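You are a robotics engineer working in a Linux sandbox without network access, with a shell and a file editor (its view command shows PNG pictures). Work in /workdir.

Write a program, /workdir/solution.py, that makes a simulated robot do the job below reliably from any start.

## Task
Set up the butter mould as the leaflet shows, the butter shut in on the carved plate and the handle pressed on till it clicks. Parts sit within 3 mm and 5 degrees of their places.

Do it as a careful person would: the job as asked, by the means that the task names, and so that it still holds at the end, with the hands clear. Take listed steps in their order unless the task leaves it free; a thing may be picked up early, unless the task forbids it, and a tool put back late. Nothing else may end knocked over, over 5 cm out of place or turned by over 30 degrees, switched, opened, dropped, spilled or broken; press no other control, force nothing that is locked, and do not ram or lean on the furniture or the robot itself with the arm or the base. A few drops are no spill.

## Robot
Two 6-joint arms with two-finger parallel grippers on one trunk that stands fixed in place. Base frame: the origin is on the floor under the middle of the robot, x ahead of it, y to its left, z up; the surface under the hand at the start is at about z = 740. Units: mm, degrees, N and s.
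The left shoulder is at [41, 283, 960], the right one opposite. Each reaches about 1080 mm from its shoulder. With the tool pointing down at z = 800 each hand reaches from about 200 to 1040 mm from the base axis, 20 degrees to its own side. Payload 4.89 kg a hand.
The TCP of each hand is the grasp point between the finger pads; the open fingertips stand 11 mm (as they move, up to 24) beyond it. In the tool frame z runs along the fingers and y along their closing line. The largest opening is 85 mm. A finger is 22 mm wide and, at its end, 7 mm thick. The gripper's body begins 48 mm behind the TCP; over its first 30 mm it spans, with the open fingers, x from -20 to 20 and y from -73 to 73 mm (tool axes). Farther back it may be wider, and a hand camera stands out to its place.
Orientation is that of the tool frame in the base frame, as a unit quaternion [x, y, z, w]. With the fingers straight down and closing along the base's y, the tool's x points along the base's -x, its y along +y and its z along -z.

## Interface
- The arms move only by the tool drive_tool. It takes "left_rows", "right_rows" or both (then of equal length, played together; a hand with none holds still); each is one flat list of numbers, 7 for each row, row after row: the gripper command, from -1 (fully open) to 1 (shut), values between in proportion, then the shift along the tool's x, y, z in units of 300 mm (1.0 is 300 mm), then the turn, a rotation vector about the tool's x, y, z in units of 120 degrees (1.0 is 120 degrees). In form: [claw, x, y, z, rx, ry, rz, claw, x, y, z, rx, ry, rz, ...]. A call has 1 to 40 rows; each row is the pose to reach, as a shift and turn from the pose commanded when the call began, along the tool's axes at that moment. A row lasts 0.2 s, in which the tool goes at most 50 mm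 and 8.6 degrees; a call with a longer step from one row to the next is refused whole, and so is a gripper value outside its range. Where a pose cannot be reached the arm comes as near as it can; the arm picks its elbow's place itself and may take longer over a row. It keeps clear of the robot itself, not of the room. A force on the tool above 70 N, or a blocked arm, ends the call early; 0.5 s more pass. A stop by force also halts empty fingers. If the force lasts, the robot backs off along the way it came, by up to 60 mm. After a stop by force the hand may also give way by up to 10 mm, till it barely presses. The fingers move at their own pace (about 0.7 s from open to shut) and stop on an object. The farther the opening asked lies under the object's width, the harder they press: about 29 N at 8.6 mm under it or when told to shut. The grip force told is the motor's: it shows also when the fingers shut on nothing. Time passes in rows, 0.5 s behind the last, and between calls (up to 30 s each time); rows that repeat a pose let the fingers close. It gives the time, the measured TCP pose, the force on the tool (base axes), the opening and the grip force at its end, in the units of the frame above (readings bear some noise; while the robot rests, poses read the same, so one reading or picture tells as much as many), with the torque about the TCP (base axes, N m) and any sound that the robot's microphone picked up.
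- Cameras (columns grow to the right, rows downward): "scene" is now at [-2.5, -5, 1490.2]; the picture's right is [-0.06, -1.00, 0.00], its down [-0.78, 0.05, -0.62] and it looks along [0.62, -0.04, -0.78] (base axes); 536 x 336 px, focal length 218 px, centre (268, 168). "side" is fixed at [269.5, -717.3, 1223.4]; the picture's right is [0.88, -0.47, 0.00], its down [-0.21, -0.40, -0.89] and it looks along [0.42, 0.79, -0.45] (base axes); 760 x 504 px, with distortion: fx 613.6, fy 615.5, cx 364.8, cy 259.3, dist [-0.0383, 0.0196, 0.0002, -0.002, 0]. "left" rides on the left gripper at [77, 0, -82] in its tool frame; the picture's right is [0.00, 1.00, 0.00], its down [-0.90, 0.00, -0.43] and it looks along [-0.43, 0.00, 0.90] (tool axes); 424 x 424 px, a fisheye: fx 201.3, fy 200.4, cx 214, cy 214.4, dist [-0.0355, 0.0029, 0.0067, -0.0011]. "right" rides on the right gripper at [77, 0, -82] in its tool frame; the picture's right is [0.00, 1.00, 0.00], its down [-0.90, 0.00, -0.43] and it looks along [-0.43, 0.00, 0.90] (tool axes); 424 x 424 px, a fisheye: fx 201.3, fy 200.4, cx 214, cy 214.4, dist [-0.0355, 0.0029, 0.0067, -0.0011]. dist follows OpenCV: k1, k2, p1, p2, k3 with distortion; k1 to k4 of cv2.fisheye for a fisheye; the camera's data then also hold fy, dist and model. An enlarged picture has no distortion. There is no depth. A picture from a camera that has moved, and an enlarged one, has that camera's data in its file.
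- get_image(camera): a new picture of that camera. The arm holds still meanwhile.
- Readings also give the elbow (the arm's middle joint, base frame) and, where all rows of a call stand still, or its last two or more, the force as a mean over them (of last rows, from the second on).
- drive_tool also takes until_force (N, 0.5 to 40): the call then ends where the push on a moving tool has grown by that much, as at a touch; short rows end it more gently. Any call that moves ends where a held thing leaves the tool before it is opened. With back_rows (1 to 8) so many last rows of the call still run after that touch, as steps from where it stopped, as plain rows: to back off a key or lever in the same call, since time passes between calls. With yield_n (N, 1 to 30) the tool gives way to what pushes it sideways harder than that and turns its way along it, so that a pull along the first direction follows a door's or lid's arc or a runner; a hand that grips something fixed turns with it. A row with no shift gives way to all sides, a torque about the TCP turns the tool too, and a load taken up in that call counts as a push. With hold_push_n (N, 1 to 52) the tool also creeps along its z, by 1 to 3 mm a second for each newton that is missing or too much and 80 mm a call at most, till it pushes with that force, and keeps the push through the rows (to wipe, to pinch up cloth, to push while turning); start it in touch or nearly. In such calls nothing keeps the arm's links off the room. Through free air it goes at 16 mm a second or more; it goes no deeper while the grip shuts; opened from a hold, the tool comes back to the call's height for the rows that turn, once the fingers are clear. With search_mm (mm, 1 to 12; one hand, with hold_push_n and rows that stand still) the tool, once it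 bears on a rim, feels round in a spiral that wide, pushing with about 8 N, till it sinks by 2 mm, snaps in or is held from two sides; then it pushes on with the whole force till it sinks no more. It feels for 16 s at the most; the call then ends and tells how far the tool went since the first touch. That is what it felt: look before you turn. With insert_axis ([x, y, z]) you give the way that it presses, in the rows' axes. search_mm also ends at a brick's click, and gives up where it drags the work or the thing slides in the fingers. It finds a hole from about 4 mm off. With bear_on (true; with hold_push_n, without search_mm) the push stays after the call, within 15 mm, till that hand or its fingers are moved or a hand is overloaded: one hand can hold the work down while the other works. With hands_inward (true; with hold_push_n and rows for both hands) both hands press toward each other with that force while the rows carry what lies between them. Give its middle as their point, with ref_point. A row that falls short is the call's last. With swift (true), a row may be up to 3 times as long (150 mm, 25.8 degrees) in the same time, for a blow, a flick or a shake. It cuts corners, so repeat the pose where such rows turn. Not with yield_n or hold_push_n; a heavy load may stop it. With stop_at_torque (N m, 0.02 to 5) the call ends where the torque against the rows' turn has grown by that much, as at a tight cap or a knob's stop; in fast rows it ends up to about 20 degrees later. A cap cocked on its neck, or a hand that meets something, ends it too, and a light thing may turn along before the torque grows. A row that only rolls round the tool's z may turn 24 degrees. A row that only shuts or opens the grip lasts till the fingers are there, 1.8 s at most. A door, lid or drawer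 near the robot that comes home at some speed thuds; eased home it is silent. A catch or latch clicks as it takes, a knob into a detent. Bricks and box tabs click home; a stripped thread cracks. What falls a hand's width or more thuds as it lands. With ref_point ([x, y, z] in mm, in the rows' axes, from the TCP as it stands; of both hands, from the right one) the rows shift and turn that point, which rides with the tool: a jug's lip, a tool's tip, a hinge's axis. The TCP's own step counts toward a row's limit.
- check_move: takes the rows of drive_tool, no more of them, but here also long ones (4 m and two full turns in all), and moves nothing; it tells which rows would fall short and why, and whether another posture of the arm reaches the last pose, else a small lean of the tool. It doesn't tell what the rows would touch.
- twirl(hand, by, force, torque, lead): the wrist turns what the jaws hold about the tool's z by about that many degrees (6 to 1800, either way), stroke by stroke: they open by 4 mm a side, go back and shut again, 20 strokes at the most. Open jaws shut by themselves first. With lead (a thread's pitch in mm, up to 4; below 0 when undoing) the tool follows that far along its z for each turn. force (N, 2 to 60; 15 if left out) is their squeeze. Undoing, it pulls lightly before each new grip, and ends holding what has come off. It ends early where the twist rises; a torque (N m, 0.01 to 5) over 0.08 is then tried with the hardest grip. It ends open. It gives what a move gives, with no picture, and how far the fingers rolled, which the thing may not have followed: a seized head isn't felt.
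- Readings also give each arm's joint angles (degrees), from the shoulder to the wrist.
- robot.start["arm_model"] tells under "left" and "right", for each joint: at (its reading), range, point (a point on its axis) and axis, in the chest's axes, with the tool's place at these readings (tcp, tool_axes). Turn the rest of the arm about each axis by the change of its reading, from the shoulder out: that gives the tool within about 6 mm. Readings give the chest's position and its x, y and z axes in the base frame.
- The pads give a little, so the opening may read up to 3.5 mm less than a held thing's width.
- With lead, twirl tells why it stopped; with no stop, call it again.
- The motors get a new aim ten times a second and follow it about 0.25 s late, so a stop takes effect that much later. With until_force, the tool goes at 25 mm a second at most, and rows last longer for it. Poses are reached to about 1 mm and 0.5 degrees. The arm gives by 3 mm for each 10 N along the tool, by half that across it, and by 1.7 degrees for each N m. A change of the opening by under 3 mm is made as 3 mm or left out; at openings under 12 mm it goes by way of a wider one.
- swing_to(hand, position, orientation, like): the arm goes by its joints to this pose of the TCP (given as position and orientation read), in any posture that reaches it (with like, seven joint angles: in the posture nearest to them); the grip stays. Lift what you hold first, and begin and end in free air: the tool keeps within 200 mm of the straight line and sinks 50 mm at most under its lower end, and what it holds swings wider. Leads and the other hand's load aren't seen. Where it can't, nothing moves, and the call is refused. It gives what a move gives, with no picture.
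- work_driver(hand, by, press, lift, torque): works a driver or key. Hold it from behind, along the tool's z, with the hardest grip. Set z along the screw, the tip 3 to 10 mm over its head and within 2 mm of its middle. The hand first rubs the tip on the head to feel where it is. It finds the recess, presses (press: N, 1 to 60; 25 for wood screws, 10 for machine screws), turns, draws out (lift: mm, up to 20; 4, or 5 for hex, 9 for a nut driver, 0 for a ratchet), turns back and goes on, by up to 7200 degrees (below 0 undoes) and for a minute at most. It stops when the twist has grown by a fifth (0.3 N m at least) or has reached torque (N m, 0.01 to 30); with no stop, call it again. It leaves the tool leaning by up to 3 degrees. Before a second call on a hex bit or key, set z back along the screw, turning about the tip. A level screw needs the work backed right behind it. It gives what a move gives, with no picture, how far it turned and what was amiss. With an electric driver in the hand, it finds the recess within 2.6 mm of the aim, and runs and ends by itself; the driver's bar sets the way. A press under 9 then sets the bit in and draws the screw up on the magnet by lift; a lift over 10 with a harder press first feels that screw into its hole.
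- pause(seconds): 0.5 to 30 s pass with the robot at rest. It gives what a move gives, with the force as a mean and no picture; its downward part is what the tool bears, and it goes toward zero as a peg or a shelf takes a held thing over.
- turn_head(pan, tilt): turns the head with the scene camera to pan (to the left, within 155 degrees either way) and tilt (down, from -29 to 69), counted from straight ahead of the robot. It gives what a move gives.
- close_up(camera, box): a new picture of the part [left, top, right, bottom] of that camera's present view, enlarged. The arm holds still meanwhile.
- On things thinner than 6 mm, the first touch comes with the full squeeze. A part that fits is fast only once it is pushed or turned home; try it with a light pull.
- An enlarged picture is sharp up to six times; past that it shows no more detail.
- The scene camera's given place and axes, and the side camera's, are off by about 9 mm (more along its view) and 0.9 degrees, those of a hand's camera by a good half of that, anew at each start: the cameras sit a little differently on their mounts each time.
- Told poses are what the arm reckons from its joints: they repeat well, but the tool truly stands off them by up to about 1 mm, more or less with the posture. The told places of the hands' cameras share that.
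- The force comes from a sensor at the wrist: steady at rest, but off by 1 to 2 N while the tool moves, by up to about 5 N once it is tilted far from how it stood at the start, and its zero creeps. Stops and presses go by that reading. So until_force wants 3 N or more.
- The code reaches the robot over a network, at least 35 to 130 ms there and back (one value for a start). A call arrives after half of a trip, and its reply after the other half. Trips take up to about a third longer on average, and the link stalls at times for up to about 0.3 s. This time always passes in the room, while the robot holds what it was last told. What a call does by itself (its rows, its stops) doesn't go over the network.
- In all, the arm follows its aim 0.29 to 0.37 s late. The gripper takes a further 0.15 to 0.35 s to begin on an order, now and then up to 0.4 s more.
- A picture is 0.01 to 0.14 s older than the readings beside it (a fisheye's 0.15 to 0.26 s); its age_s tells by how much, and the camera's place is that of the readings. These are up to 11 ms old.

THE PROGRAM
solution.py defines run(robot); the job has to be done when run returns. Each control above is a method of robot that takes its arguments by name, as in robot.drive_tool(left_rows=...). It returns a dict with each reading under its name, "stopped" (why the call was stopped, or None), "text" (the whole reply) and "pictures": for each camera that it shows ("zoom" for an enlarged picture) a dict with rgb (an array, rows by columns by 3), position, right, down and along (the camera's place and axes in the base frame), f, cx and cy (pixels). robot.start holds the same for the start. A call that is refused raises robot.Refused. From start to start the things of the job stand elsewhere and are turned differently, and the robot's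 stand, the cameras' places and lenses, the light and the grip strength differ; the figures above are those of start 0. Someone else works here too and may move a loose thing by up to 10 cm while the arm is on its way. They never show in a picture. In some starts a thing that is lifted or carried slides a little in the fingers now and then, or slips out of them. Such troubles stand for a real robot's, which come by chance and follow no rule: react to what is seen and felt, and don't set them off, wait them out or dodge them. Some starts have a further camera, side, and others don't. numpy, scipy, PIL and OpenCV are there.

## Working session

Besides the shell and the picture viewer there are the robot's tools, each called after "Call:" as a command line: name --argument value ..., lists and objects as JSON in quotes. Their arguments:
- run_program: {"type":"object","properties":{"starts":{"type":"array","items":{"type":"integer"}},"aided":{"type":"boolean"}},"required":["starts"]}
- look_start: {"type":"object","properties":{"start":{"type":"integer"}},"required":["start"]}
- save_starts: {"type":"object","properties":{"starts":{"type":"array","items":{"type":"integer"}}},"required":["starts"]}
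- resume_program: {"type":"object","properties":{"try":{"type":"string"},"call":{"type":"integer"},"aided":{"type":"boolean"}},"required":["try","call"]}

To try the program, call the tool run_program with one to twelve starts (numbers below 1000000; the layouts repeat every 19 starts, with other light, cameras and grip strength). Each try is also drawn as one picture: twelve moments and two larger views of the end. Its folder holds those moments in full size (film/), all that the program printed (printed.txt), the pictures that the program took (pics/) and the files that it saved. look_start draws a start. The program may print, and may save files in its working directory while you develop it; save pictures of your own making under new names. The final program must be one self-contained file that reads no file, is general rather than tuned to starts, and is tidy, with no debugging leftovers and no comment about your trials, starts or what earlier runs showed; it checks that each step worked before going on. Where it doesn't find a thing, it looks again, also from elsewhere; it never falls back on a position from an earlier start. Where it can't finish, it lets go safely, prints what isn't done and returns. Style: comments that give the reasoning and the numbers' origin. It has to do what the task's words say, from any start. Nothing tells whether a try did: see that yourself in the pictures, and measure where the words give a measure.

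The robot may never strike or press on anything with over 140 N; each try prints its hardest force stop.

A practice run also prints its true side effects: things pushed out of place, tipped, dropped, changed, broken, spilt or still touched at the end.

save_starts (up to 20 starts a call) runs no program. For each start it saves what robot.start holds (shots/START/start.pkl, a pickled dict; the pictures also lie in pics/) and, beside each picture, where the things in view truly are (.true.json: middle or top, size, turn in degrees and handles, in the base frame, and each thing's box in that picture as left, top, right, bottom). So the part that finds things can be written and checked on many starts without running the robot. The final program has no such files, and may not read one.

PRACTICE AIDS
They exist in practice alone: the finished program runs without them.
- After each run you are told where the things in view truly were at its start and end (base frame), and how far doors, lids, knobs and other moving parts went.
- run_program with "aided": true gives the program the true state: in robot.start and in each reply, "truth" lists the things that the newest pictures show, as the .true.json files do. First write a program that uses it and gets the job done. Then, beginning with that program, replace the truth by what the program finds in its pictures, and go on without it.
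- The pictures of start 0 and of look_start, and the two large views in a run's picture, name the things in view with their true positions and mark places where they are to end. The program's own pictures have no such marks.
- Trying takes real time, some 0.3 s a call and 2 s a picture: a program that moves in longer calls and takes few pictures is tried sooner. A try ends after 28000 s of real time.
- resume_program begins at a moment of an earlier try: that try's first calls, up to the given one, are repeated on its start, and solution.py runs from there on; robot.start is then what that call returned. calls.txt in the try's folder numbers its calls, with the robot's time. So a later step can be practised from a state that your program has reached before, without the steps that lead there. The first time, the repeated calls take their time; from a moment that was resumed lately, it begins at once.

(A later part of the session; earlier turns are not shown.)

```bash
cd /workdir && cat src/d_hand.py src/e_plan.py
```

```text
# ---------------------------------------------------------------- one hand

APPROACH = 50       # mm back along the fingers before and after a grip; the deepest grip is 22
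RELEASE = 14        # mm by which the fingers open to let go


class Trouble(Exception):
    """A step that did not work."""


class Arm:
    """The arm's kinematics, to tell beforehand whether a pose can be held with room to spare."""

    def __init__(self, start, name):
        model = start["arm_model"][name]
        chest = pose(start["chest position"], np.array(start["chest axes"]).T)
        used = np.linalg.norm(model["axis"], axis=1) > 0.5
        self.axes = unit(np.array(model["axis"])[used] @ chest[:3, :3].T)
        self.points = apply(chest, model["point"])[used]
        self.tool = chest @ pose(model["tcp"], Rotation.from_matrix(np.array(model["tool_axes"]).T).as_matrix())
        self.at, self.limits = np.array(model["at"])[used], np.array(model["range"])[used]
        self.known = {}

    def forward(self, angles):
        """The tool's pose, and each joint's point and axis."""
        T, points, axes = np.eye(4), [], []
        turns = Rotation.from_rotvec(self.axes * np.radians(angles - self.at)[:, None]).as_matrix()
        for point, axis, R in zip(self.points, self.axes, turns):
            points.append(apply(T, point))
            axes.append(T[:3, :3] @ axis)
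            T = T @ pose(point - R @ point, R)
        return T @ self.tool, np.array(points), np.array(axes)

    def outward(self, T):
        """The level direction from the shoulder to this pose."""
        return unit((T[:3, 3] - self.points[1]) * (1, 1, 0))

    def solve(self, goal):
        """Joint angles for the goal in the posture of the start, or None."""
        angles = self.at
        for target in line(self.tool, goal, 150, 30) + [goal] * 6:
            T, points, axes = self.forward(angles)
            error = np.r_[(target - T)[:3, 3] / 300, untwist(target @ inv(T))[3:]]
            J = np.c_[np.cross(axes, T[:3, 3] - points) / 300, axes].T
            angles = angles + np.degrees(np.linalg.solve(J.T @ J + 1e-3 * np.eye(6), J.T @ error))
        return angles if np.linalg.norm(error) < 0.005 else None

    def knuckles(self, goal):
        """Middles of the wrist's housings with the tool at the goal; None if that is out of easy reach."""
        key = tuple(np.round(np.r_[goal[:3, 3] / 6, goal[:3, 1] * 20, goal[:3, 2] * 20]))
            self.known[key], angles = None, self.solve(goal)
            # 12 degrees short of a straight elbow leave 6 mm of reach to spare.
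            if (angles is not None and 25 < angles[4] < 155
                    and (angles > self.limits[:, 0] + 12).all() and (angles < self.limits[:, 1] - 12).all()):
                T, points, axes = self.forward(angles)
                wrist = points[4] + axes[4] * ((points[5] - points[4]) @ axes[4])
                knuckles = np.array([0.25 * points[2] + 0.75 * points[3], points[3], points[4], wrist])
                # Nearer than this to the line of the shoulders, the robot stops short of its own body.
                if np.linalg.norm((knuckles - self.points[1])[:, [0, 2]], axis=1).min() > 230:
                    self.known[key] = knuckles


class Hand:
    """One arm with its gripper and camera."""

    def __init__(self, robot, name):
        self.robot, self.name = robot, name
        self.side = 1 if name == "left" else -1
        self.arm = Arm(robot.start, name)
        # The part in the fingers, its pose in the tool's frame, and its width between the pads.
        self.load, self.held, self.width = None, None, 0
        self.read(robot.start)
        self.aim, self.asked, self.at_rest = self.pose, 85, True
        self.lens = robot.start["pictures"][name]
        self.told_mount = inv(self.pose) @ pose(self.lens["position"], camera_axes(self.lens))
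        self.mount, self.white, self.slab = self.told_mount, None, None

    def read(self, reply):
        def get(key):
            return np.array(reply[f"{self.name}_{key}"], float)

        self.reply = reply
        self.pose = pose(get("position"), Rotation.from_quat(get("orientation")).as_matrix())
        self.gap, self.squeeze = float(get("finger_gap")), float(get("finger_force"))
        # After a stop, or short of a pose that is out of reach, the robot counts on from where it is.
        if reply.get("stopped") or "out of reach" in reply.get("text", ""):
            self.aim = self.pose
        if self.load:
            self.load.T = self.pose @ self.held
            if not self.holds():
                part, self.load = self.load, None
                raise Trouble(f"the {part.kind.name} slipped out of the fingers")

    def holds(self):
        """Whether the part is between the fingers; with pads that give, the gap reads up to 3.5 mm under its width."""
        return self.gap > self.width - 4.5 and self.squeeze > 0.7

    def rows(self, poses):
        """The rows for these poses; they count from the pose last commanded."""
        claw = np.clip(1 - 2 * self.asked / 85, -1, 1)
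        steps = [untwist(inv(self.aim) @ T) for T in poses]
        return [float(v) for x in steps for v in (claw, *x[:3] / 300, *np.degrees(x[3:]) / 120)]

    def drive(self, poses, **options):
        """Runs through the poses; tells whether something stopped the hand on the way."""
        self.at_rest = False
        while poses:
            poses = line(self.aim, poses[0]) + poses[1:]
            # A call takes 40 rows, and a rotation vector is only of use well under half a turn.
            count = next((i for i, T in enumerate(poses[:40]) if apart(self.aim, T)[1] > 150), 40)
            batch, poses = poses[:count], poses[count:]
            reply = self.robot.drive_tool(**{f"{self.name}_rows": self.rows(batch)}, **options)
            self.aim = batch[-1]
            self.read(reply)
            if reply["stopped"]:
                return True
        return False

    def can_follow(self, *goals):
        """Asks the robot, which also knows where its own body and its other arm are."""
        poses = [T for a, b in zip((self.aim, *goals), goals) for T in line(a, b, 300, 50)]
        return "fall short" not in self.robot.check_move(**{f"{self.name}_rows": self.rows(poses)})["text"]

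    def go(self, *goals, step=45.0, rest=True):
        """A move through free air; with rest, the arm stands still enough for a picture at its end."""
        for retries in range(3, -1, -1):
            # The repeat of each goal keeps the arm from cutting the corner.
            legs = [line(a, b, step) + [b] for a, b in zip((self.aim, *goals), goals)]
            if not self.drive([T for leg in legs for T in leg] + [goals[-1]] * (2 if rest else 0)):
                break
            # The robot also reports a loss when the thing only shifts in the fingers.
            if not retries or "left the tool" not in self.reply["stopped"]:
                raise Trouble(f"the {self.name} hand was stopped on its way")
            goals = goals[np.argmin([min(sum(apart(self.pose, T)) for T in leg) for leg in legs]):]
        distance, degrees = apart(self.pose, goals[-1])
        if distance > 12 or degrees > 5:
            self.aim = self.pose
            raise Trouble(f"the {self.name} hand could not get to its place")
        if rest:
            # The arm ignores up to 1 mm of its aim; more than that is an error left by a stop.
            self.aim = self.aim @ twist(untwist(inv(self.aim) @ self.pose) * (1 if distance > 1 else 0.5))
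            self.at_rest = True

    def feel(self, *goals, newtons, step=3.0):
        """Goes by the goals till it meets this force; tells whether it was stopped."""
        return self.drive([T for a, b in zip((self.aim, *goals), goals) for T in line(a, b, step, 1.5) + [b]],
                          until_force=newtons)

    def grip(self, gap):
        self.asked = gap
        # The first finger to touch may nudge the thing, which the robot takes for losing it.
        for _ in range(3):
            if not self.drive([self.aim]):
                break

    def grip_softly(self, span):
        """Butter pushes back with 1.4 N a mm and dents from 7 N on; 2.6 mm under its width hold it well.

        Met askew it is wider, by this span, and once it is felt the fingers close in small steps."""
        self.grip(span + 2)
        self.grip(span - 2.6)
        while self.squeeze < 2.5 and self.asked > self.width - 2.5:
            gap = max(self.width - 2.6, self.asked - (1.2 if self.squeeze > 0.5 else 3.1))
            # The fingers make no step of under 3 mm, so a small one goes by way of a wider opening.
            if self.asked - gap < 3:
                self.grip(self.asked + 3.1)
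            self.grip(gap)

    def let_go(self):
        self.load = None
        self.grip(min(85, self.gap + RELEASE))
        self.go(backed(self.aim, APPROACH), step=20, rest=False)

    def settle(self):
        """Lets the arm come to rest, as a picture is up to 0.26 s older than its readings."""
        if not self.at_rest:
            self.read(self.robot.pause(seconds=0.5))
            self.at_rest = True

    def view(self, points, mount=None):
        """An enlarged picture that takes in these points."""
        self.settle()
        mount = self.mount if mount is None else mount
        pixels = project(self.lens, self.pose @ mount, points)
        # Past 60 degrees off the axis an undistorted picture is stretched beyond use.
        size = np.array(self.lens["rgb"].shape[1::-1])
        low = np.clip(pixels.min(0), 0.1 * size, 0.8 * size)
        high = np.clip(pixels.max(0), low + 0.1 * size, 0.9 * size)
        picture = self.robot.close_up(camera=self.name, box=[int(v) for v in (*low, *high)])["pictures"]["zoom"]
        # The camera's axes are told ten times finer than the tool's.
        tool = pose(self.pose[:3, 3], camera_axes(picture) @ self.told_mount[:3, :3].T)
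        self.pose = tool
        return View(picture, tool @ mount, [(gripper(round(self.gap), False), tool)], self.white)


# ---------------------------------------------------------------- planning

LIFT = 30           # mm straight up after a grip, which clears the racks
HOVER = 22          # mm over the first possible touch, in case the part has slid down in the fingers
CLEARANCE = 1.5     # mm between the fingers and what is not to be gripped; the arm is true to about 1
SLACK = 6           # mm that a part may be let go higher than planned, if it sits deeper in the fingers


class Room:
    """The (shape, pose) things that a hand and its load have to keep clear of."""

    def __init__(self, things):
        self.things = things
        self.clouds = [apply(T, shape.points) for shape, T in things]
        self.bounds = [(cloud.min(0) - (6, 6, 200), cloud.max(0) + 6) for cloud in self.clouds]

    def touches(self, shape, T, margin):
        """Convex solids overlap only where an edge of one runs through the other."""
        cloud = apply(T, shape.points)
        low, high = cloud.min(0) - margin, cloud.max(0) + margin
        for thing, theirs, (a, b) in zip(self.things, self.clouds, self.bounds):
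            if (a < high).all() and (b > low).all():
                mine = cloud[((cloud > a - margin) & (cloud < b + margin)).all(1)]
                theirs = theirs[((theirs > low) & (theirs < high)).all(1)]
                if (depth_in([thing], mine) > -margin).any() or (depth_in([(shape, T)], theirs) > -margin).any():
                    return True
        return False

    def admits(self, hand, T):
        """Whether the arm reaches the pose with its wrist (62 mm about each housing) in free air."""
        knuckles = hand.arm.knuckles(T)
        return knuckles is not None and depth_in(self.things, knuckles).max() < -62 - 10

    def route(self, hand, goal):
        """Waypoints to the goal, as low as is safe, since what slips out should not fall far."""
        # The fingers open or close on the way, and grow longer as they close.
        fingers = {gripper(round(hand.gap)), gripper(round(hand.gap if hand.load else hand.asked))}

        def free(a, b, margin):
            poses = [T for T in line(a, b, 15, 6) if min(apart(T, end)[0] for end in (hand.aim, goal)) > 20]
            return not any(any(self.touches(shape, T, margin) for shape in fingers) or hand.load
                           and self.touches(hand.load.kind.shape, T @ hand.held, 1.4 * margin) for T in poses)

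        def aloft(T, z, inward):
            """Over T; nearer to the shoulder where the arm is too short for that."""
            tries = (moved(T, (z - T[2, 3]) * Z - d * hand.arm.outward(T)) for d in range(inward, 200, 10))
            return next((U for U in tries if hand.arm.knuckles(U) is not None), T)

        if not hand.load and free(hand.aim, goal, 10):
            return [goal]
        # Margins for the ways up, across and down. Close beside something the upright ones have to be narrow,
        # and where the hand is all but touching, straight up is still the best way out.
        margins = (10, 10, 10), (0.5, 10, 0.5), (-30, 10, 0.5)
        for margins, rise, inward in itertools.product(margins, range(0, 260, 20), (0, 60)):
            z = max(hand.aim[2, 3], goal[2, 3]) + rise
            way = [hand.aim, aloft(hand.aim, z, inward), aloft(goal, z, inward), goal]
            if all(map(free, way, way[1:], margins)):
                return way[1:]
        raise Trouble(f"the {hand.name} hand has no clear way")


@cache
def grasps(kind, grip):
    """The ways to hold a part by one pair of faces: tool poses in its frame, and a cost for a poor hold."""
    shape, frame = kind.shape, turn(Z, grip.about_z) @ turn(X, grip.about_x)
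    axis, plane, span = frame[:, 1], frame.T[[0, 2]], np.arange(-150, 151)

    def solid(offset):
        points = grid(span, span) @ plane + (grip.middle + offset) * axis
        return depth_in([(shape, np.eye(4))], points).reshape(len(span), -1) > 0

    faces = solid(1.2 - grip.width / 2) & solid(grip.width / 2 - 1.2)
    wider = solid(-3 - grip.width / 2) | solid(grip.width / 2 + 3)
    # Each point stands for 5.5 mm2. The pad's rim alone is no hold, and its last row stays free,
    # since in a deeper grip the palm hides a wall's far end.
    pad = grid(np.linspace(-9.6, 9.6, 8), [0], np.arange(-1, -24, -2.0))
    tools, costs = [], []
    for degrees in range(0, 360, 6):
        R = frame @ turn(Y, degrees)
        across, _, deep = np.abs(shape.points @ R).max(0)
        tips = grid(np.arange(-(across // 9), across // 9 + 1) * 9, [grip.middle],
                    np.arange(-(deep // 2), deep // 2 + 1) * 2) @ R.T
        touch, blocked = (mask[tuple(np.round((tips[:, None] + points @ R.T) @ plane.T - span[0]).astype(int).T)].T
                          for mask, points in ((faces, pad), (wider, pad + 2 * Z)))
        good = ((touch.sum(1) > 5) & touch[:, np.abs(pad[:, 0]) < 5].any(1)
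                & ~touch[:, pad[:, 2] < -22].any(1) & ~blocked.any(1))
        tips, touch = tips[good], touch[good]
        contact = touch @ pad / touch.sum(1)[:, None]
        # A hold far from the centre of mass lets the part turn between the pads.
        lever = np.linalg.norm(np.cross(tips + contact @ R.T - shape.core.mean(0), axis), axis=1)
        cost = 2 * np.exp(-5.5 * touch.sum(1) / 200) + (lever / (15 if kind.soft else 50)) ** 2 + contact[:, 2] / 200
        for flip in (np.eye(3), turn(Z, 180)):
            tools += [pose(tip - tip_reach(grip.width) * R[:, 2], R @ flip) for tip in tips]
            costs += list(cost)
    return np.array(tools), np.array(costs)


def steps_to_upright(kind, up):
    """How many times a part with this side up has to be set down before it stands as in the mould.

    The fingers can't span its length, so it is only ever turned about y or z, a quarter at a time."""
    if (abs(up[2]) if kind.soft else up[2]) > 0.75:
        return 0
    return 1 if (up[2] > -0.5 if kind.round else abs(up[0]) > 0.75) else 2


def resting_side(kind, up):
    """The side that comes up when a part held with this side up is let go on a flat top."""
    return max((rest @ R for rest in kind.rests for R in kind.likenesses), key=lambda side: side @ up)


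@dataclass
class Transfer:
    """One pick and place: to the seat, or else to a free spot, to turn the part over or fetch it nearer."""
    hand: Hand
    to_seat: bool
    pick: np.ndarray     # the tool's pose
    held: np.ndarray     # the part's pose in the tool's frame
    up: np.ndarray       # the side of the part that is to end up on top
    roll: float          # degrees by which the pads meet the part askew
    width: float         # of the part between the pads, once they lie flat on it
    span: float          # of the part along the closing line, as it lies
    opening: int


class Planner:
    """Finds the cheapest transfers that take a part at pose T to its seat, or a step toward that."""

    def __init__(self, kind, T, seat, room, spots, may_fetch=True):
        self.kind, self.T, self.seat, self.room, self.spots = kind, T, seat, room, spots
        self.may_fetch = may_fetch

    def leads_on(self, T, hands, may_fetch):
        """Whether there would be a transfer with the part at this other pose."""
        return any(Planner(self.kind, T, self.seat, self.room, self.spots, may_fetch).transfers(hands))

    def aims(self, up, by_edges, roll):
        """(to the seat or not, the side to end on top, the cost of the steps still to come)."""
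        kind, steps = self.kind, steps_to_upright(self.kind, up)
        # With a finger under one edge it can only be set down on the other, and tips flat when let go.
        fetch = [(False, up if by_edges else resting_side(kind, up), 3.5 + 2.5 * steps)] if self.may_fetch else []
        if by_edges:
            return fetch
        sides = [Z, resting_side(kind, X), resting_side(kind, -X)] + ([] if kind.round else [-Z])
        return ([(True, side, 0) for side in ([Z, -Z] if kind.soft else [Z]) if not roll]
                + [(False, side, 2.5 + 2.5 * steps_to_upright(kind, side))
                   for side in sides if steps_to_upright(kind, side) < steps] + fetch)

    def options(self):
        """(cost, the part's pose, the tool's in its frame, width, roll, aim), the cheapest first."""
        kind, found = self.kind, []
        variants = [(self.T @ pose(R=spin), 0, grip) for grip in kind.grips
                    for spin in (kind.likenesses if kind.round else [np.eye(3)])]
        if self.may_fetch and not kind.round:
            # The pads may have to meet a tilted part askew. That is too unsure a hold for the seat,
            # and by more than 16 degrees they would squeeze it out.
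            variants += [(self.T, roll, grip) for grip in kind.grips for roll in (-16, -8, 8, 16)]
        for T, roll, grip in variants:
            tools, poor = grasps(kind, grip)
            # Askew, one face lies lower, and its finger has to reach that much deeper.
            tools = tools @ pose((0, 0, grip.width / 2 * np.sin(np.radians(abs(roll)))))
            tools[:, :3] = Rotation.from_rotvec(np.radians(roll) * tools[:, :3, 0]).as_matrix() @ tools[:, :3]

            def lean(up, spare):
                """The tool's lean with this side of the part up; endless where it reaches far under the part."""
                local = up @ tools[:, :3]
                lowest = local[:, 3] + (local[:, :3] @ gripper(grip.width).hull.T).min(1)
                clear = (lowest > (kind.shape.points @ up).min() + spare) & (np.abs(local[:, 1]) < 0.6)
                return np.where(clear, np.degrees(np.arccos(np.clip(-local[:, 2], -1, 1))), np.inf)

            picking = lean(T[2, :3], -8)
            # With the camera toward the robot the wrist is in the middle of its range.
            base = poor + abs(roll) / 10 + 0.5 * (picking / 30) ** 2 + 0.15 * tools[:, :3, 0] @ T[0, :3]
            for to_seat, up, extra in self.aims(T[2, :3], grip.about_x % 90, roll):
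                placing = lean(up, CLEARANCE)
                cost = base + extra + (1.2 if to_seat else 0.2) * (placing / 30) * (placing / 30 + 0.4)
                usable = (picking < 63) & (placing < (41 if to_seat else 63))
                found += [(cost[i], T, tools[i], grip.width, roll, to_seat, up) for i in np.flatnonzero(usable)]
        return sorted(found, key=lambda option: option[0])

    def can_release(self, tool, width):
        return not any(self.room.touches(gripper(round(width) + wider), backed(tool, d), CLEARANCE)
                       for wider, d in ((RELEASE, 0), (0, 0), (RELEASE, 25), (RELEASE, APPROACH)))

    def fall(self, place, width, most):
        """How far above its place the tool has to stop for the fingers to open freely; None if too far."""
        return next((rise for rise in range(most + 1) if self.can_release(moved(place, rise * Z), width)), None)

    def goals(self, hand, to_seat, up, held, width, start, slack=0):
        """Poses of the part in which the hand that holds it so can set it down; the handiest first."""
        kind, G = self.kind, inv(held)
        if to_seat:
            groups = [[T for T in (self.seat @ pose(R=R) for R in kind.likenesses) if T[2, :3] @ up > 0.9]]
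        else:
            foot = (kind.shape.points @ up).min()
            groups = ([pose(spot - foot * Z, turn(Z, a) @ swing(up, Z)) for a in range(0, 360, 30)]
                      for spot in self.spots)
        for group in groups:
            for T in sorted(group, key=lambda T: abs(yaw_of(T @ G)) + 0.6 * abs(yaw_of(T @ G) - yaw_of(start))):
                low, high = moved(T @ G, to_seat * kind.fall * Z), moved(T @ G, (to_seat * kind.entry + HOVER) * Z)
                # A plan keeps some reach to spare, since the part never sits in the fingers quite as planned.
                spare = 2 * (SLACK - slack) * hand.arm.outward(high)
                if (self.can_release(moved(low, slack * Z), width)
                        and self.room.admits(hand, low) and self.room.admits(hand, moved(high, spare))):
                    yield T

    def transfers(self, hands):
        shape = self.kind.shape
        itself, fits_in_hand = Room([(shape, np.eye(4))]), {}
        for _, T, G, width, roll, to_seat, up in self.options():
            pick, span = T @ G, round(np.ptp(shape.points @ G[:3, 1])) if roll else width
            if G.tobytes() not in fits_in_hand:
                fits_in_hand[G.tobytes()] = not itself.touches(gripper(span + 3), G, -0.5)
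            if not fits_in_hand[G.tobytes()] or self.room.touches(gripper(span), pick, CLEARANCE):
                continue
            able = [hand for hand in hands
                    if all(self.room.admits(hand, U) for U in (pick, backed(pick, APPROACH), moved(pick, LIFT * Z)))]
            openings = (opening for opening in (min(85, span + 24), span + 10) if span + 10 <= opening <= 85
                        and not any(self.room.touches(gripper(opening), backed(pick, d), 1.5) for d in (0, 25, 50)))
            opening = next(openings, None) if able else None
            for hand in able if opening else ():
                if next(self.goals(hand, to_seat, up, inv(G), width, pick), None) is not None:
                    yield Transfer(hand, to_seat, pick, inv(G), up, roll, width, span, opening)

    def pushes(self, hands):
        """(hand, the tool's pose behind the part, the part's shift) for all that shut fingers could do."""
        shape, T, fingers = self.kind.shape, self.T, gripper(0)
        centre, itself = apply(T, shape.core.mean(0)), Room([(shape, T)])
        heading = np.degrees(np.arctan2(*T[1::-1, np.argmin(np.abs(T[2, :2]))]))
        heights = (apply(T, shape.hull)[:, 2].min() + 5, centre[2] - 2)
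        # Upright; leaning back for more reach; leaning to either side, to get in beside something tall.
        leans = np.eye(3), turn(Y, -35), turn(X, -25), turn(X, 25)
        for lean, way, yaw, z in itertools.product(leans, range(0, 360, 45), (0, 90), heights):
            way, R = turn(Z, heading + way) @ X, lean @ tool_down((heading + way + yaw + 90) % 180 - 90)
            behind = (pose((*centre[:2], z) - back * way - tip_reach(0) * R[:, 2], R) for back in range(10, 120, 2))
            start = next((U for U in behind if not itself.touches(fingers, U, 5)), None)
            if start is None or any(self.room.touches(fingers, backed(start, d), CLEARANCE) for d in (0, 25, APPROACH)):
                continue
            able = [hand for hand in hands if all(self.room.admits(hand, backed(start, d)) for d in (0, APPROACH))]
            for distance in range(10, 90, 10):
                end = moved(start, (distance + 6) * way)
                able = [hand for hand in able if self.room.admits(hand, end)]
                if not able or self.room.touches(fingers, end, CLEARANCE):
                    break
                if distance in (20, 40, 80):
                    yield able[0], start, distance * way

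    def shoves(self, hands):
        """First the shortest pushes along a free way that lead to a transfer. Then any toward a free spot
        that meet no more than a rack or the board, since a part that leans on these rides up on them."""
        def free(shift, things):
            return (np.linalg.norm((self.T[:3, 3] + shift - self.seat[:3, 3])[:2]) < 300 and not any(
                sticks_in(self.kind.shape, moved(self.T, share * shift), things) for share in np.linspace(0, 1, 9)))

        @cache
        def helps(*shift):
            return free(np.array(shift), self.room.things) and self.leads_on(moved(self.T, shift), hands, True)

        pushes = sorted(self.pushes(hands), key=lambda push: np.linalg.norm(push[2]).round())
        yield from (push for push in pushes if helps(*push[2]))
        loose = [thing for thing in self.room.things if thing[0] not in (BOARD, *RACKS)]
        target = (*self.spots, self.seat[:3, 3])[0]
        pushes.sort(key=lambda push: np.linalg.norm(self.T[:3, 3] + push[2] - target))
        yield from (push for push in pushes if free(push[2], loose))
```

```bash
cd /workdir && cat src/f_job.py
```

```text
# ---------------------------------------------------------------- knowing where things are

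BEARINGS = (-35, 35)        # degrees; two views this far apart fix a part's height and tilt
ALL_ROUND = (-75, 0, 75)    # for a part that may lie any way up, and half hidden
LEVELS = 9                  # from the table up to the top of the presser


@dataclass(eq=False)
class Part:
    kind: Kind
    seat: np.ndarray             # in the slab's frame
    T: np.ndarray = None         # where it was last seen
    home: np.ndarray = None      # where it was last taken from
    missed: tuple = ()           # the tool's poses at the picks and pushes since it was last held
    done: bool = False

    def untried(self, tool):
        return all(sum(apart(tool, T)) > 15 for T in self.missed)


def ring(centre, radius):
    return centre + radius * np.array([turn(Z, degrees) @ X for degrees in range(0, 360, 30)])


class Workplace:
    """The two hands and what is known of the things on the table."""

    def __init__(self, robot):
        self.robot = robot
        self.hands = [Hand(robot, "left"), Hand(robot, "right")]
        self.parts = [Part(kind, seat) for kind, seat in STEPS]
        self.slab, self.slab_seen, self.fixed, self.busy = None, True, {}, None

    def things(self, without=None):
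        parts = [(part.kind.shape, part.T) for part in self.parts if part.T is not None and part is not without]
        return list(self.fixed.items()) + parts

    def call_out(self, hand):
        """Only one hand is over the table at a time."""
        if self.busy not in (None, hand):
            self.park(self.busy)
        self.busy = hand

    def travel(self, hand, goal):
        self.call_out(hand)
        way = Room(self.things(hand.load)).route(hand, goal)
        hand.go(*way, step=25 if hand.load and hand.load.kind.soft else 45)

    def park(self, hand):
        """High up before its own shoulder, a hand is clear of the table and of the other arm's work."""
        self.busy = None
        self.travel(hand, pose((450, hand.side * 400, 1100), DOWN))
        self.busy = None

    def hands_for(self, point):
        """Both hands, the one on that side first; in the middle the one that is already out."""
        return sorted(self.hands, key=lambda hand: -hand.side * point[1] - 150 * (hand is self.busy))

    def look(self, centre, radius, bearings, hands=None):
        """Pictures of the ring about the centre, from above and from each of these bearings."""
        room, views = Room(self.things()), []
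        screens = [thing for thing in room.things if thing[0] is COUNTER]
        for bearing in bearings:
            # 15 degrees of pitch swing the fingers out of the picture; more of it lengthens the reach.
            for rise, yaw, pitch, hand in itertools.product((0, 50, 110), (bearing, bearing / 3), (15, 30),
                                                            hands or self.hands_for(centre)):
                R = tool_down(yaw, pitch)
                eye = centre + (140 + radius + rise) * (turn(Z, yaw) @ (-np.tan(np.radians(pitch + 13)), 0, 1))
                T = pose(eye - R @ hand.mount[:3, 3], R)
                if (room.admits(hand, T) and not room.touches(gripper(85), T, 25)
                        and not hidden(screens, centre[None], eye, 10)[0]):
                    hand.asked = 85
                    self.travel(hand, T)
                    views.append(hand.view(ring(centre, radius + 25)))
                    break
        return views

    # ---- the slab and the cameras

    def slab_guesses(self):
        """Where the slab may be by the head camera; if it isn't there, the head looks about."""
        for head in (None, (0, 55), (30, 50), (-30, 50)):
            if head:
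                self.robot.turn_head(pan=head[0], tilt=head[1])
            picture = self.robot.get_image(camera="scene")["pictures"]["scene"]
            view = View(picture, pose(picture["position"], camera_axes(picture)))
            # The table is at about 740, and the slab lies on a board of 12 mm.
            yield next(candidates([view], MARBLE_SLAB, (), np.array([650, 0, 752]), 450, tilt=0))

    def find_slab(self):
        """Finds the slab, and by it how each hand's camera sits on its mount and what it takes for white."""
        for guess in self.slab_guesses():
            slab = self.spot_slab(guess)
            if slab is not None:
                self.furnish(slab)
                if all(self.calibrate(hand) for hand in sorted(self.hands, key=lambda h: h is not self.busy)):
                    return
        raise Trouble("the slab was not found")

    def spot_slab(self, guess):
        """The slab's rough pose by its white, if it is within 110 mm of the guess."""
        views = [view.only(WHITE) for view in self.look(guess[:3, 3], 160, (0,))]
        if not views:
            return None
        rough = next(candidates(views, MARBLE_SLAB, (), apply(guess, (0, 0, BOARD_Z)), 110, tilt=0))
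        slab = fit(views, SLAB, rough, freedom=(10, 10, 10, 0.5, 0.5, 5), reach=25)
        if support(views, SLAB, slab, within=3) < 0.5:
            return None
        yaw = np.degrees(np.arctan(slab[1, 0] / slab[0, 0]))
        return pose((*slab[:2, 3], guess[2, 3]), turn(Z, yaw))

    def calibrate(self, hand):
        """Three yaws part the camera's shift from its tilt. Over the slab, its flanks can't mislead the fit."""
        views = []
        for yaw, pitch, height in ((75 * hand.side, -25, 190), (0, 12, 160), (-75 * hand.side, 12, 180)):
            R = tool_down(yaw, pitch)
            eye = self.slab[:3, 3] + (-30, -40 * np.sin(np.radians(yaw)), height)
            self.travel(hand, pose(eye - R @ hand.told_mount[:3, 3], R))
            views.append(hand.view(SLAB.around(self.slab, 20), hand.told_mount))
        error, slab = fit_mount(views, self.slab)
        if support(views, SLAB, slab) < 0.8:
            return False
        marble = apply(slab, grid((-50, 50), np.arange(-80, 81, 4), (0,)))
        hand.white = np.median(np.vstack([sample(view.rgb, view.pixels(marble)[None])[0] for view in views]), 0)
        hand.mount, hand.slab = hand.told_mount @ error, slab
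        self.furnish(slab)
        return True

    def furnish(self, slab):
        """The slab and the room that is to be kept free about it, till board and leaflet have been seen."""
        self.slab = slab
        self.fixed = {shape: slab @ pose(place) for shape, place in (
            (SLAB, (0, 0, 0)), (TABLE, (0, 0, TABLE_Z)), (BOARD, (50, 0, TABLE_Z)),
            (LEAFLET, (270, 0, TABLE_Z)), (COUNTER, (370, -628, TABLE_Z)))}

    def sight_slab(self, hand, views, others):
        """Each posture has its own error of about 1 mm, so a part is set against the slab in the same pictures."""
        others = [thing for thing in others if thing[0] is not SLAB]
        slab = fit(views, SLAB, hand.slab, others, freedom=(3, 3, 0.5, 0.05, 0.05, 1), reach=4)
        self.slab_seen = support(views, SLAB, slab, others) > 0.4
        if not self.slab_seen:
            raise Trouble("the slab is not where it was")
        self.shift_slab(slab)

    def shift_slab(self, slab):
        for part in self.parts:
            if part.done:
                part.T = slab @ inv(self.slab) @ part.T
        self.slab = self.fixed[SLAB] = slab

    def follow_slab(self):
        """Finds the slab again after it has been moved. Walls on it may hide much of its white."""
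        views = self.look(self.slab[:3, 3], 190, ALL_ROUND)
        others = [thing for thing in self.things() if thing[0] in (TABLE, BOARD)]
        rough = next(candidates(views, MARBLE_SLAB, (), apply(self.slab, (0, 0, BOARD_Z)), 130, tilt=0))
        rough = rough if rough[:3, 0] @ self.slab[:3, 0] > 0 else rough @ pose(R=turn(Z, 180))
        slab = fit(views, SLAB, rough, others, freedom=(9, 9, 0.5, 0.05, 0.05, 5), reach=6)
        if support(views, SLAB, slab, others) > 0.4:
            shift = slab @ inv(self.busy.slab)
            for hand in self.hands:
                hand.slab = shift @ hand.slab
            self.shift_slab(slab)

    # ---- the parts

    def survey(self, bearings):
        """Pictures of the table's four quarters, each by the hand on its side."""
        views = []
        for hand in sorted(self.hands, key=lambda hand: hand is not self.busy):
            for x, order in ((-150, 1), (100, -1)):
                views += self.look(apply(self.slab, (x, hand.side * 150, BOARD_Z)), 165, bearings[::order], [hand])
        return views

    def place_board(self, views):
        """Finds the board within 60 mm of where it is expected."""
        _, T = max((slide(views, BOARD, self.fixed[BOARD] @ pose(R=turn(Z, yaw)), (), (X, Y), 60, 5)
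                    for yaw in (-3, 0, 3)), key=lambda pair: pair[0])
        T = fit(views, BOARD, T, freedom=(9, 9, 0.1, 0.02, 0.02, 3), reach=6)
        if support(views, BOARD, T, within=2.5) > 0.35:
            self.fixed[BOARD] = T

    def place_leaflet(self, views):
        """Its foot is where the paper's white begins. Its edges alone could be the board's, or printed lines."""
        along = np.arange(-208, 209, 4)
        paper, table = grid((3, 9, 15), along) @ ((0.7, 0, 1), Y), grid((-3, -9, -15), along) @ (X, Y)

        def white(points, chance):
            return sum((sample(view.tint(WHITE), view.pixels(points)[None])[0] - chance)
                       @ view.inside(view.pixels(points)) for view in views)

        # First its distance and turn, then its place along the foot, then the first two more finely.
        for moves in (grid(range(-60, 61, 6), [0], range(-15, 16, 3)), grid([0], range(-120, 121, 3), [0]),
                      grid(range(-6, 7, 2), [0], range(-3, 4))):
            self.fixed[LEAFLET] = max((self.fixed[LEAFLET] @ pose((x, y, 0), turn(Z, yaw)) for x, y, yaw in moves),
                                      key=lambda T: white(apply(T, paper), 0.2) - white(apply(T, table), 0))

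    def take_stock(self):
        """Where everything is, roughly; the parts are looked at closely when their turn comes."""
        views = self.survey(BEARINGS)
        self.place_board(views)
        self.place_leaflet(views)
        self.fixed.update({rack: self.fixed[BOARD] @ T for rack, T in RACKS.items()})
        walls = [part for part in self.parts if part.kind in (LONG_SIDE, SHORT_END)]
        for part, slot in zip(walls, SLOTS):
            part.T = self.fixed[BOARD] @ slot
        for part in self.parts:
            if part not in walls:
                # Astride the board's edge a part tilts by up to 30 degrees. Any other way up is left to find().
                others, foot = self.things(part), apply(self.slab, (0, 0, TABLE_Z))
                guesses = candidates(views, part.kind, others, foot, 330, levels=2, tilt=35)
                part.T = next(iter(locate(views, part.kind, guesses, others)), None)

    def refresh(self, part, views):
        """Follows a part that has been shifted by a few mm, if the pictures happen to show it."""
        kind, others, near = part.kind, self.things(part), best_views(views, part.T[:3, 3])
        T = fit(near, kind.shape, home_in(near, kind.shape, part.T, others), others, reach=3)
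        if certainty(near, kind, T, others) > max(0.95, certainty(near, kind, part.T, others) + 0.1):
            part.T = T

    def search(self, part, views, centre, radius, known):
        """The poses in which the part may be within the radius, the likeliest first. The known ones are tried too."""
        if not views:
            return []
        # What falls may push its neighbours aside, and would then seem to lie inside of them.
        for other in self.parts:
            if other is not part and other.T is not None and not other.done:
                self.refresh(other, views)
        others, foot = self.things(part), np.r_[centre[:2], self.slab[2, 3] + TABLE_Z]
        guesses = itertools.chain(known, candidates(views, part.kind, others, foot, radius, LEVELS))
        return locate(views, part.kind, guesses, others)

    def inspect(self, part, rough, bearings):
        """Looks closely at where the part should be; tells whether it is there."""
        kind, others = part.kind, self.things(part)
        part.T = rough
        views = self.look(rough[:3, 3], np.linalg.norm(kind.shape.points, axis=1).max(), bearings)
        part.T = None
        T = fit(views, kind.shape, slide(views, kind.shape, rough, others, (X, Y), 6)[1], others, reach=3)
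        if certainty(views, kind, T, others) < 1.1 or sticks_in(kind.shape, T, others):
            T = next(iter(self.search(part, views, rough[:3, 3], 25, [rough, T])), None)
        if T is None or certainty(views, kind, T, others) < 0.85:
            return False
        if kind.round:
            # Its spin can't be seen; the grips count on a level y axis.
            y = unit(np.cross(Z + 1e-3 * X, T[:3, 2]))
            T = pose(T[:3, 3], np.c_[np.cross(y, T[:3, 2]), y, T[:3, 2]])
        part.T = T
        if np.linalg.norm((T - self.slab)[:2, 3]) < 70:
            self.sight_slab(self.busy, views, self.things())
        return True

    def find(self, part):
        """Looks at the part closely. If it is not where it was: around there, then over the whole table."""
        last, shape = part.T, part.kind.shape
        # Down between the walls the butter shows only its far edges.
        bearings = ALL_ROUND if part.kind.soft else BEARINGS
        if last is not None and would_rest(shape, last, self.things(part)) and self.inspect(part, last, bearings):
            return True
        part.T = None
        known = [T for T in (last, part.home, self.slab @ part.seat) if T is not None]
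        for near in (True, False)[last is None:]:
            centre = np.r_[(last if near else self.slab)[:2, 3], self.slab[2, 3] + BOARD_Z]
            views = self.look(centre, 150, ALL_ROUND) if near else self.survey(ALL_ROUND)
            for rough in self.search(part, views, centre, 150 if near else 330, known)[:2]:
                if self.inspect(part, rough, ALL_ROUND):
                    return True
        print(f"The {part.kind.name} was not found.")
        return False

    def free_spots(self, part):
        """Level places with room for the hand about them, the roomiest and nearest first."""
        spots = apply(self.slab, grid(np.arange(-260, 150, 30), np.arange(-230, 231, 30), (BOARD_Z - 1,)))
        outside = (np.abs(apply(inv(self.fixed[BOARD]), spots)[:, :2]) - (150, 300)).max(1)
        spots[:, 2] += np.where(outside < 0, 1, 1 + TABLE_Z - BOARD_Z)
        others = [apply(T, shape.points) for shape, T in self.things(part) if shape not in (TABLE, BOARD)]
        room = cKDTree(np.vstack(others)[:, :2]).query(spots[:, :2])[0]
        room = np.minimum(room, np.abs(outside) + 30)
        # At 600 mm from the robot the hand can lean every way.
        cost = (np.maximum(130 - room, 0) * 4 + np.abs(np.linalg.norm(spots[:, :2], axis=1) - 600)
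                + 0.3 * np.linalg.norm(spots - part.T[:3, 3], axis=1))
        return [spots[i] for i in np.argsort(cost) if room[i] > 80][:8]
```

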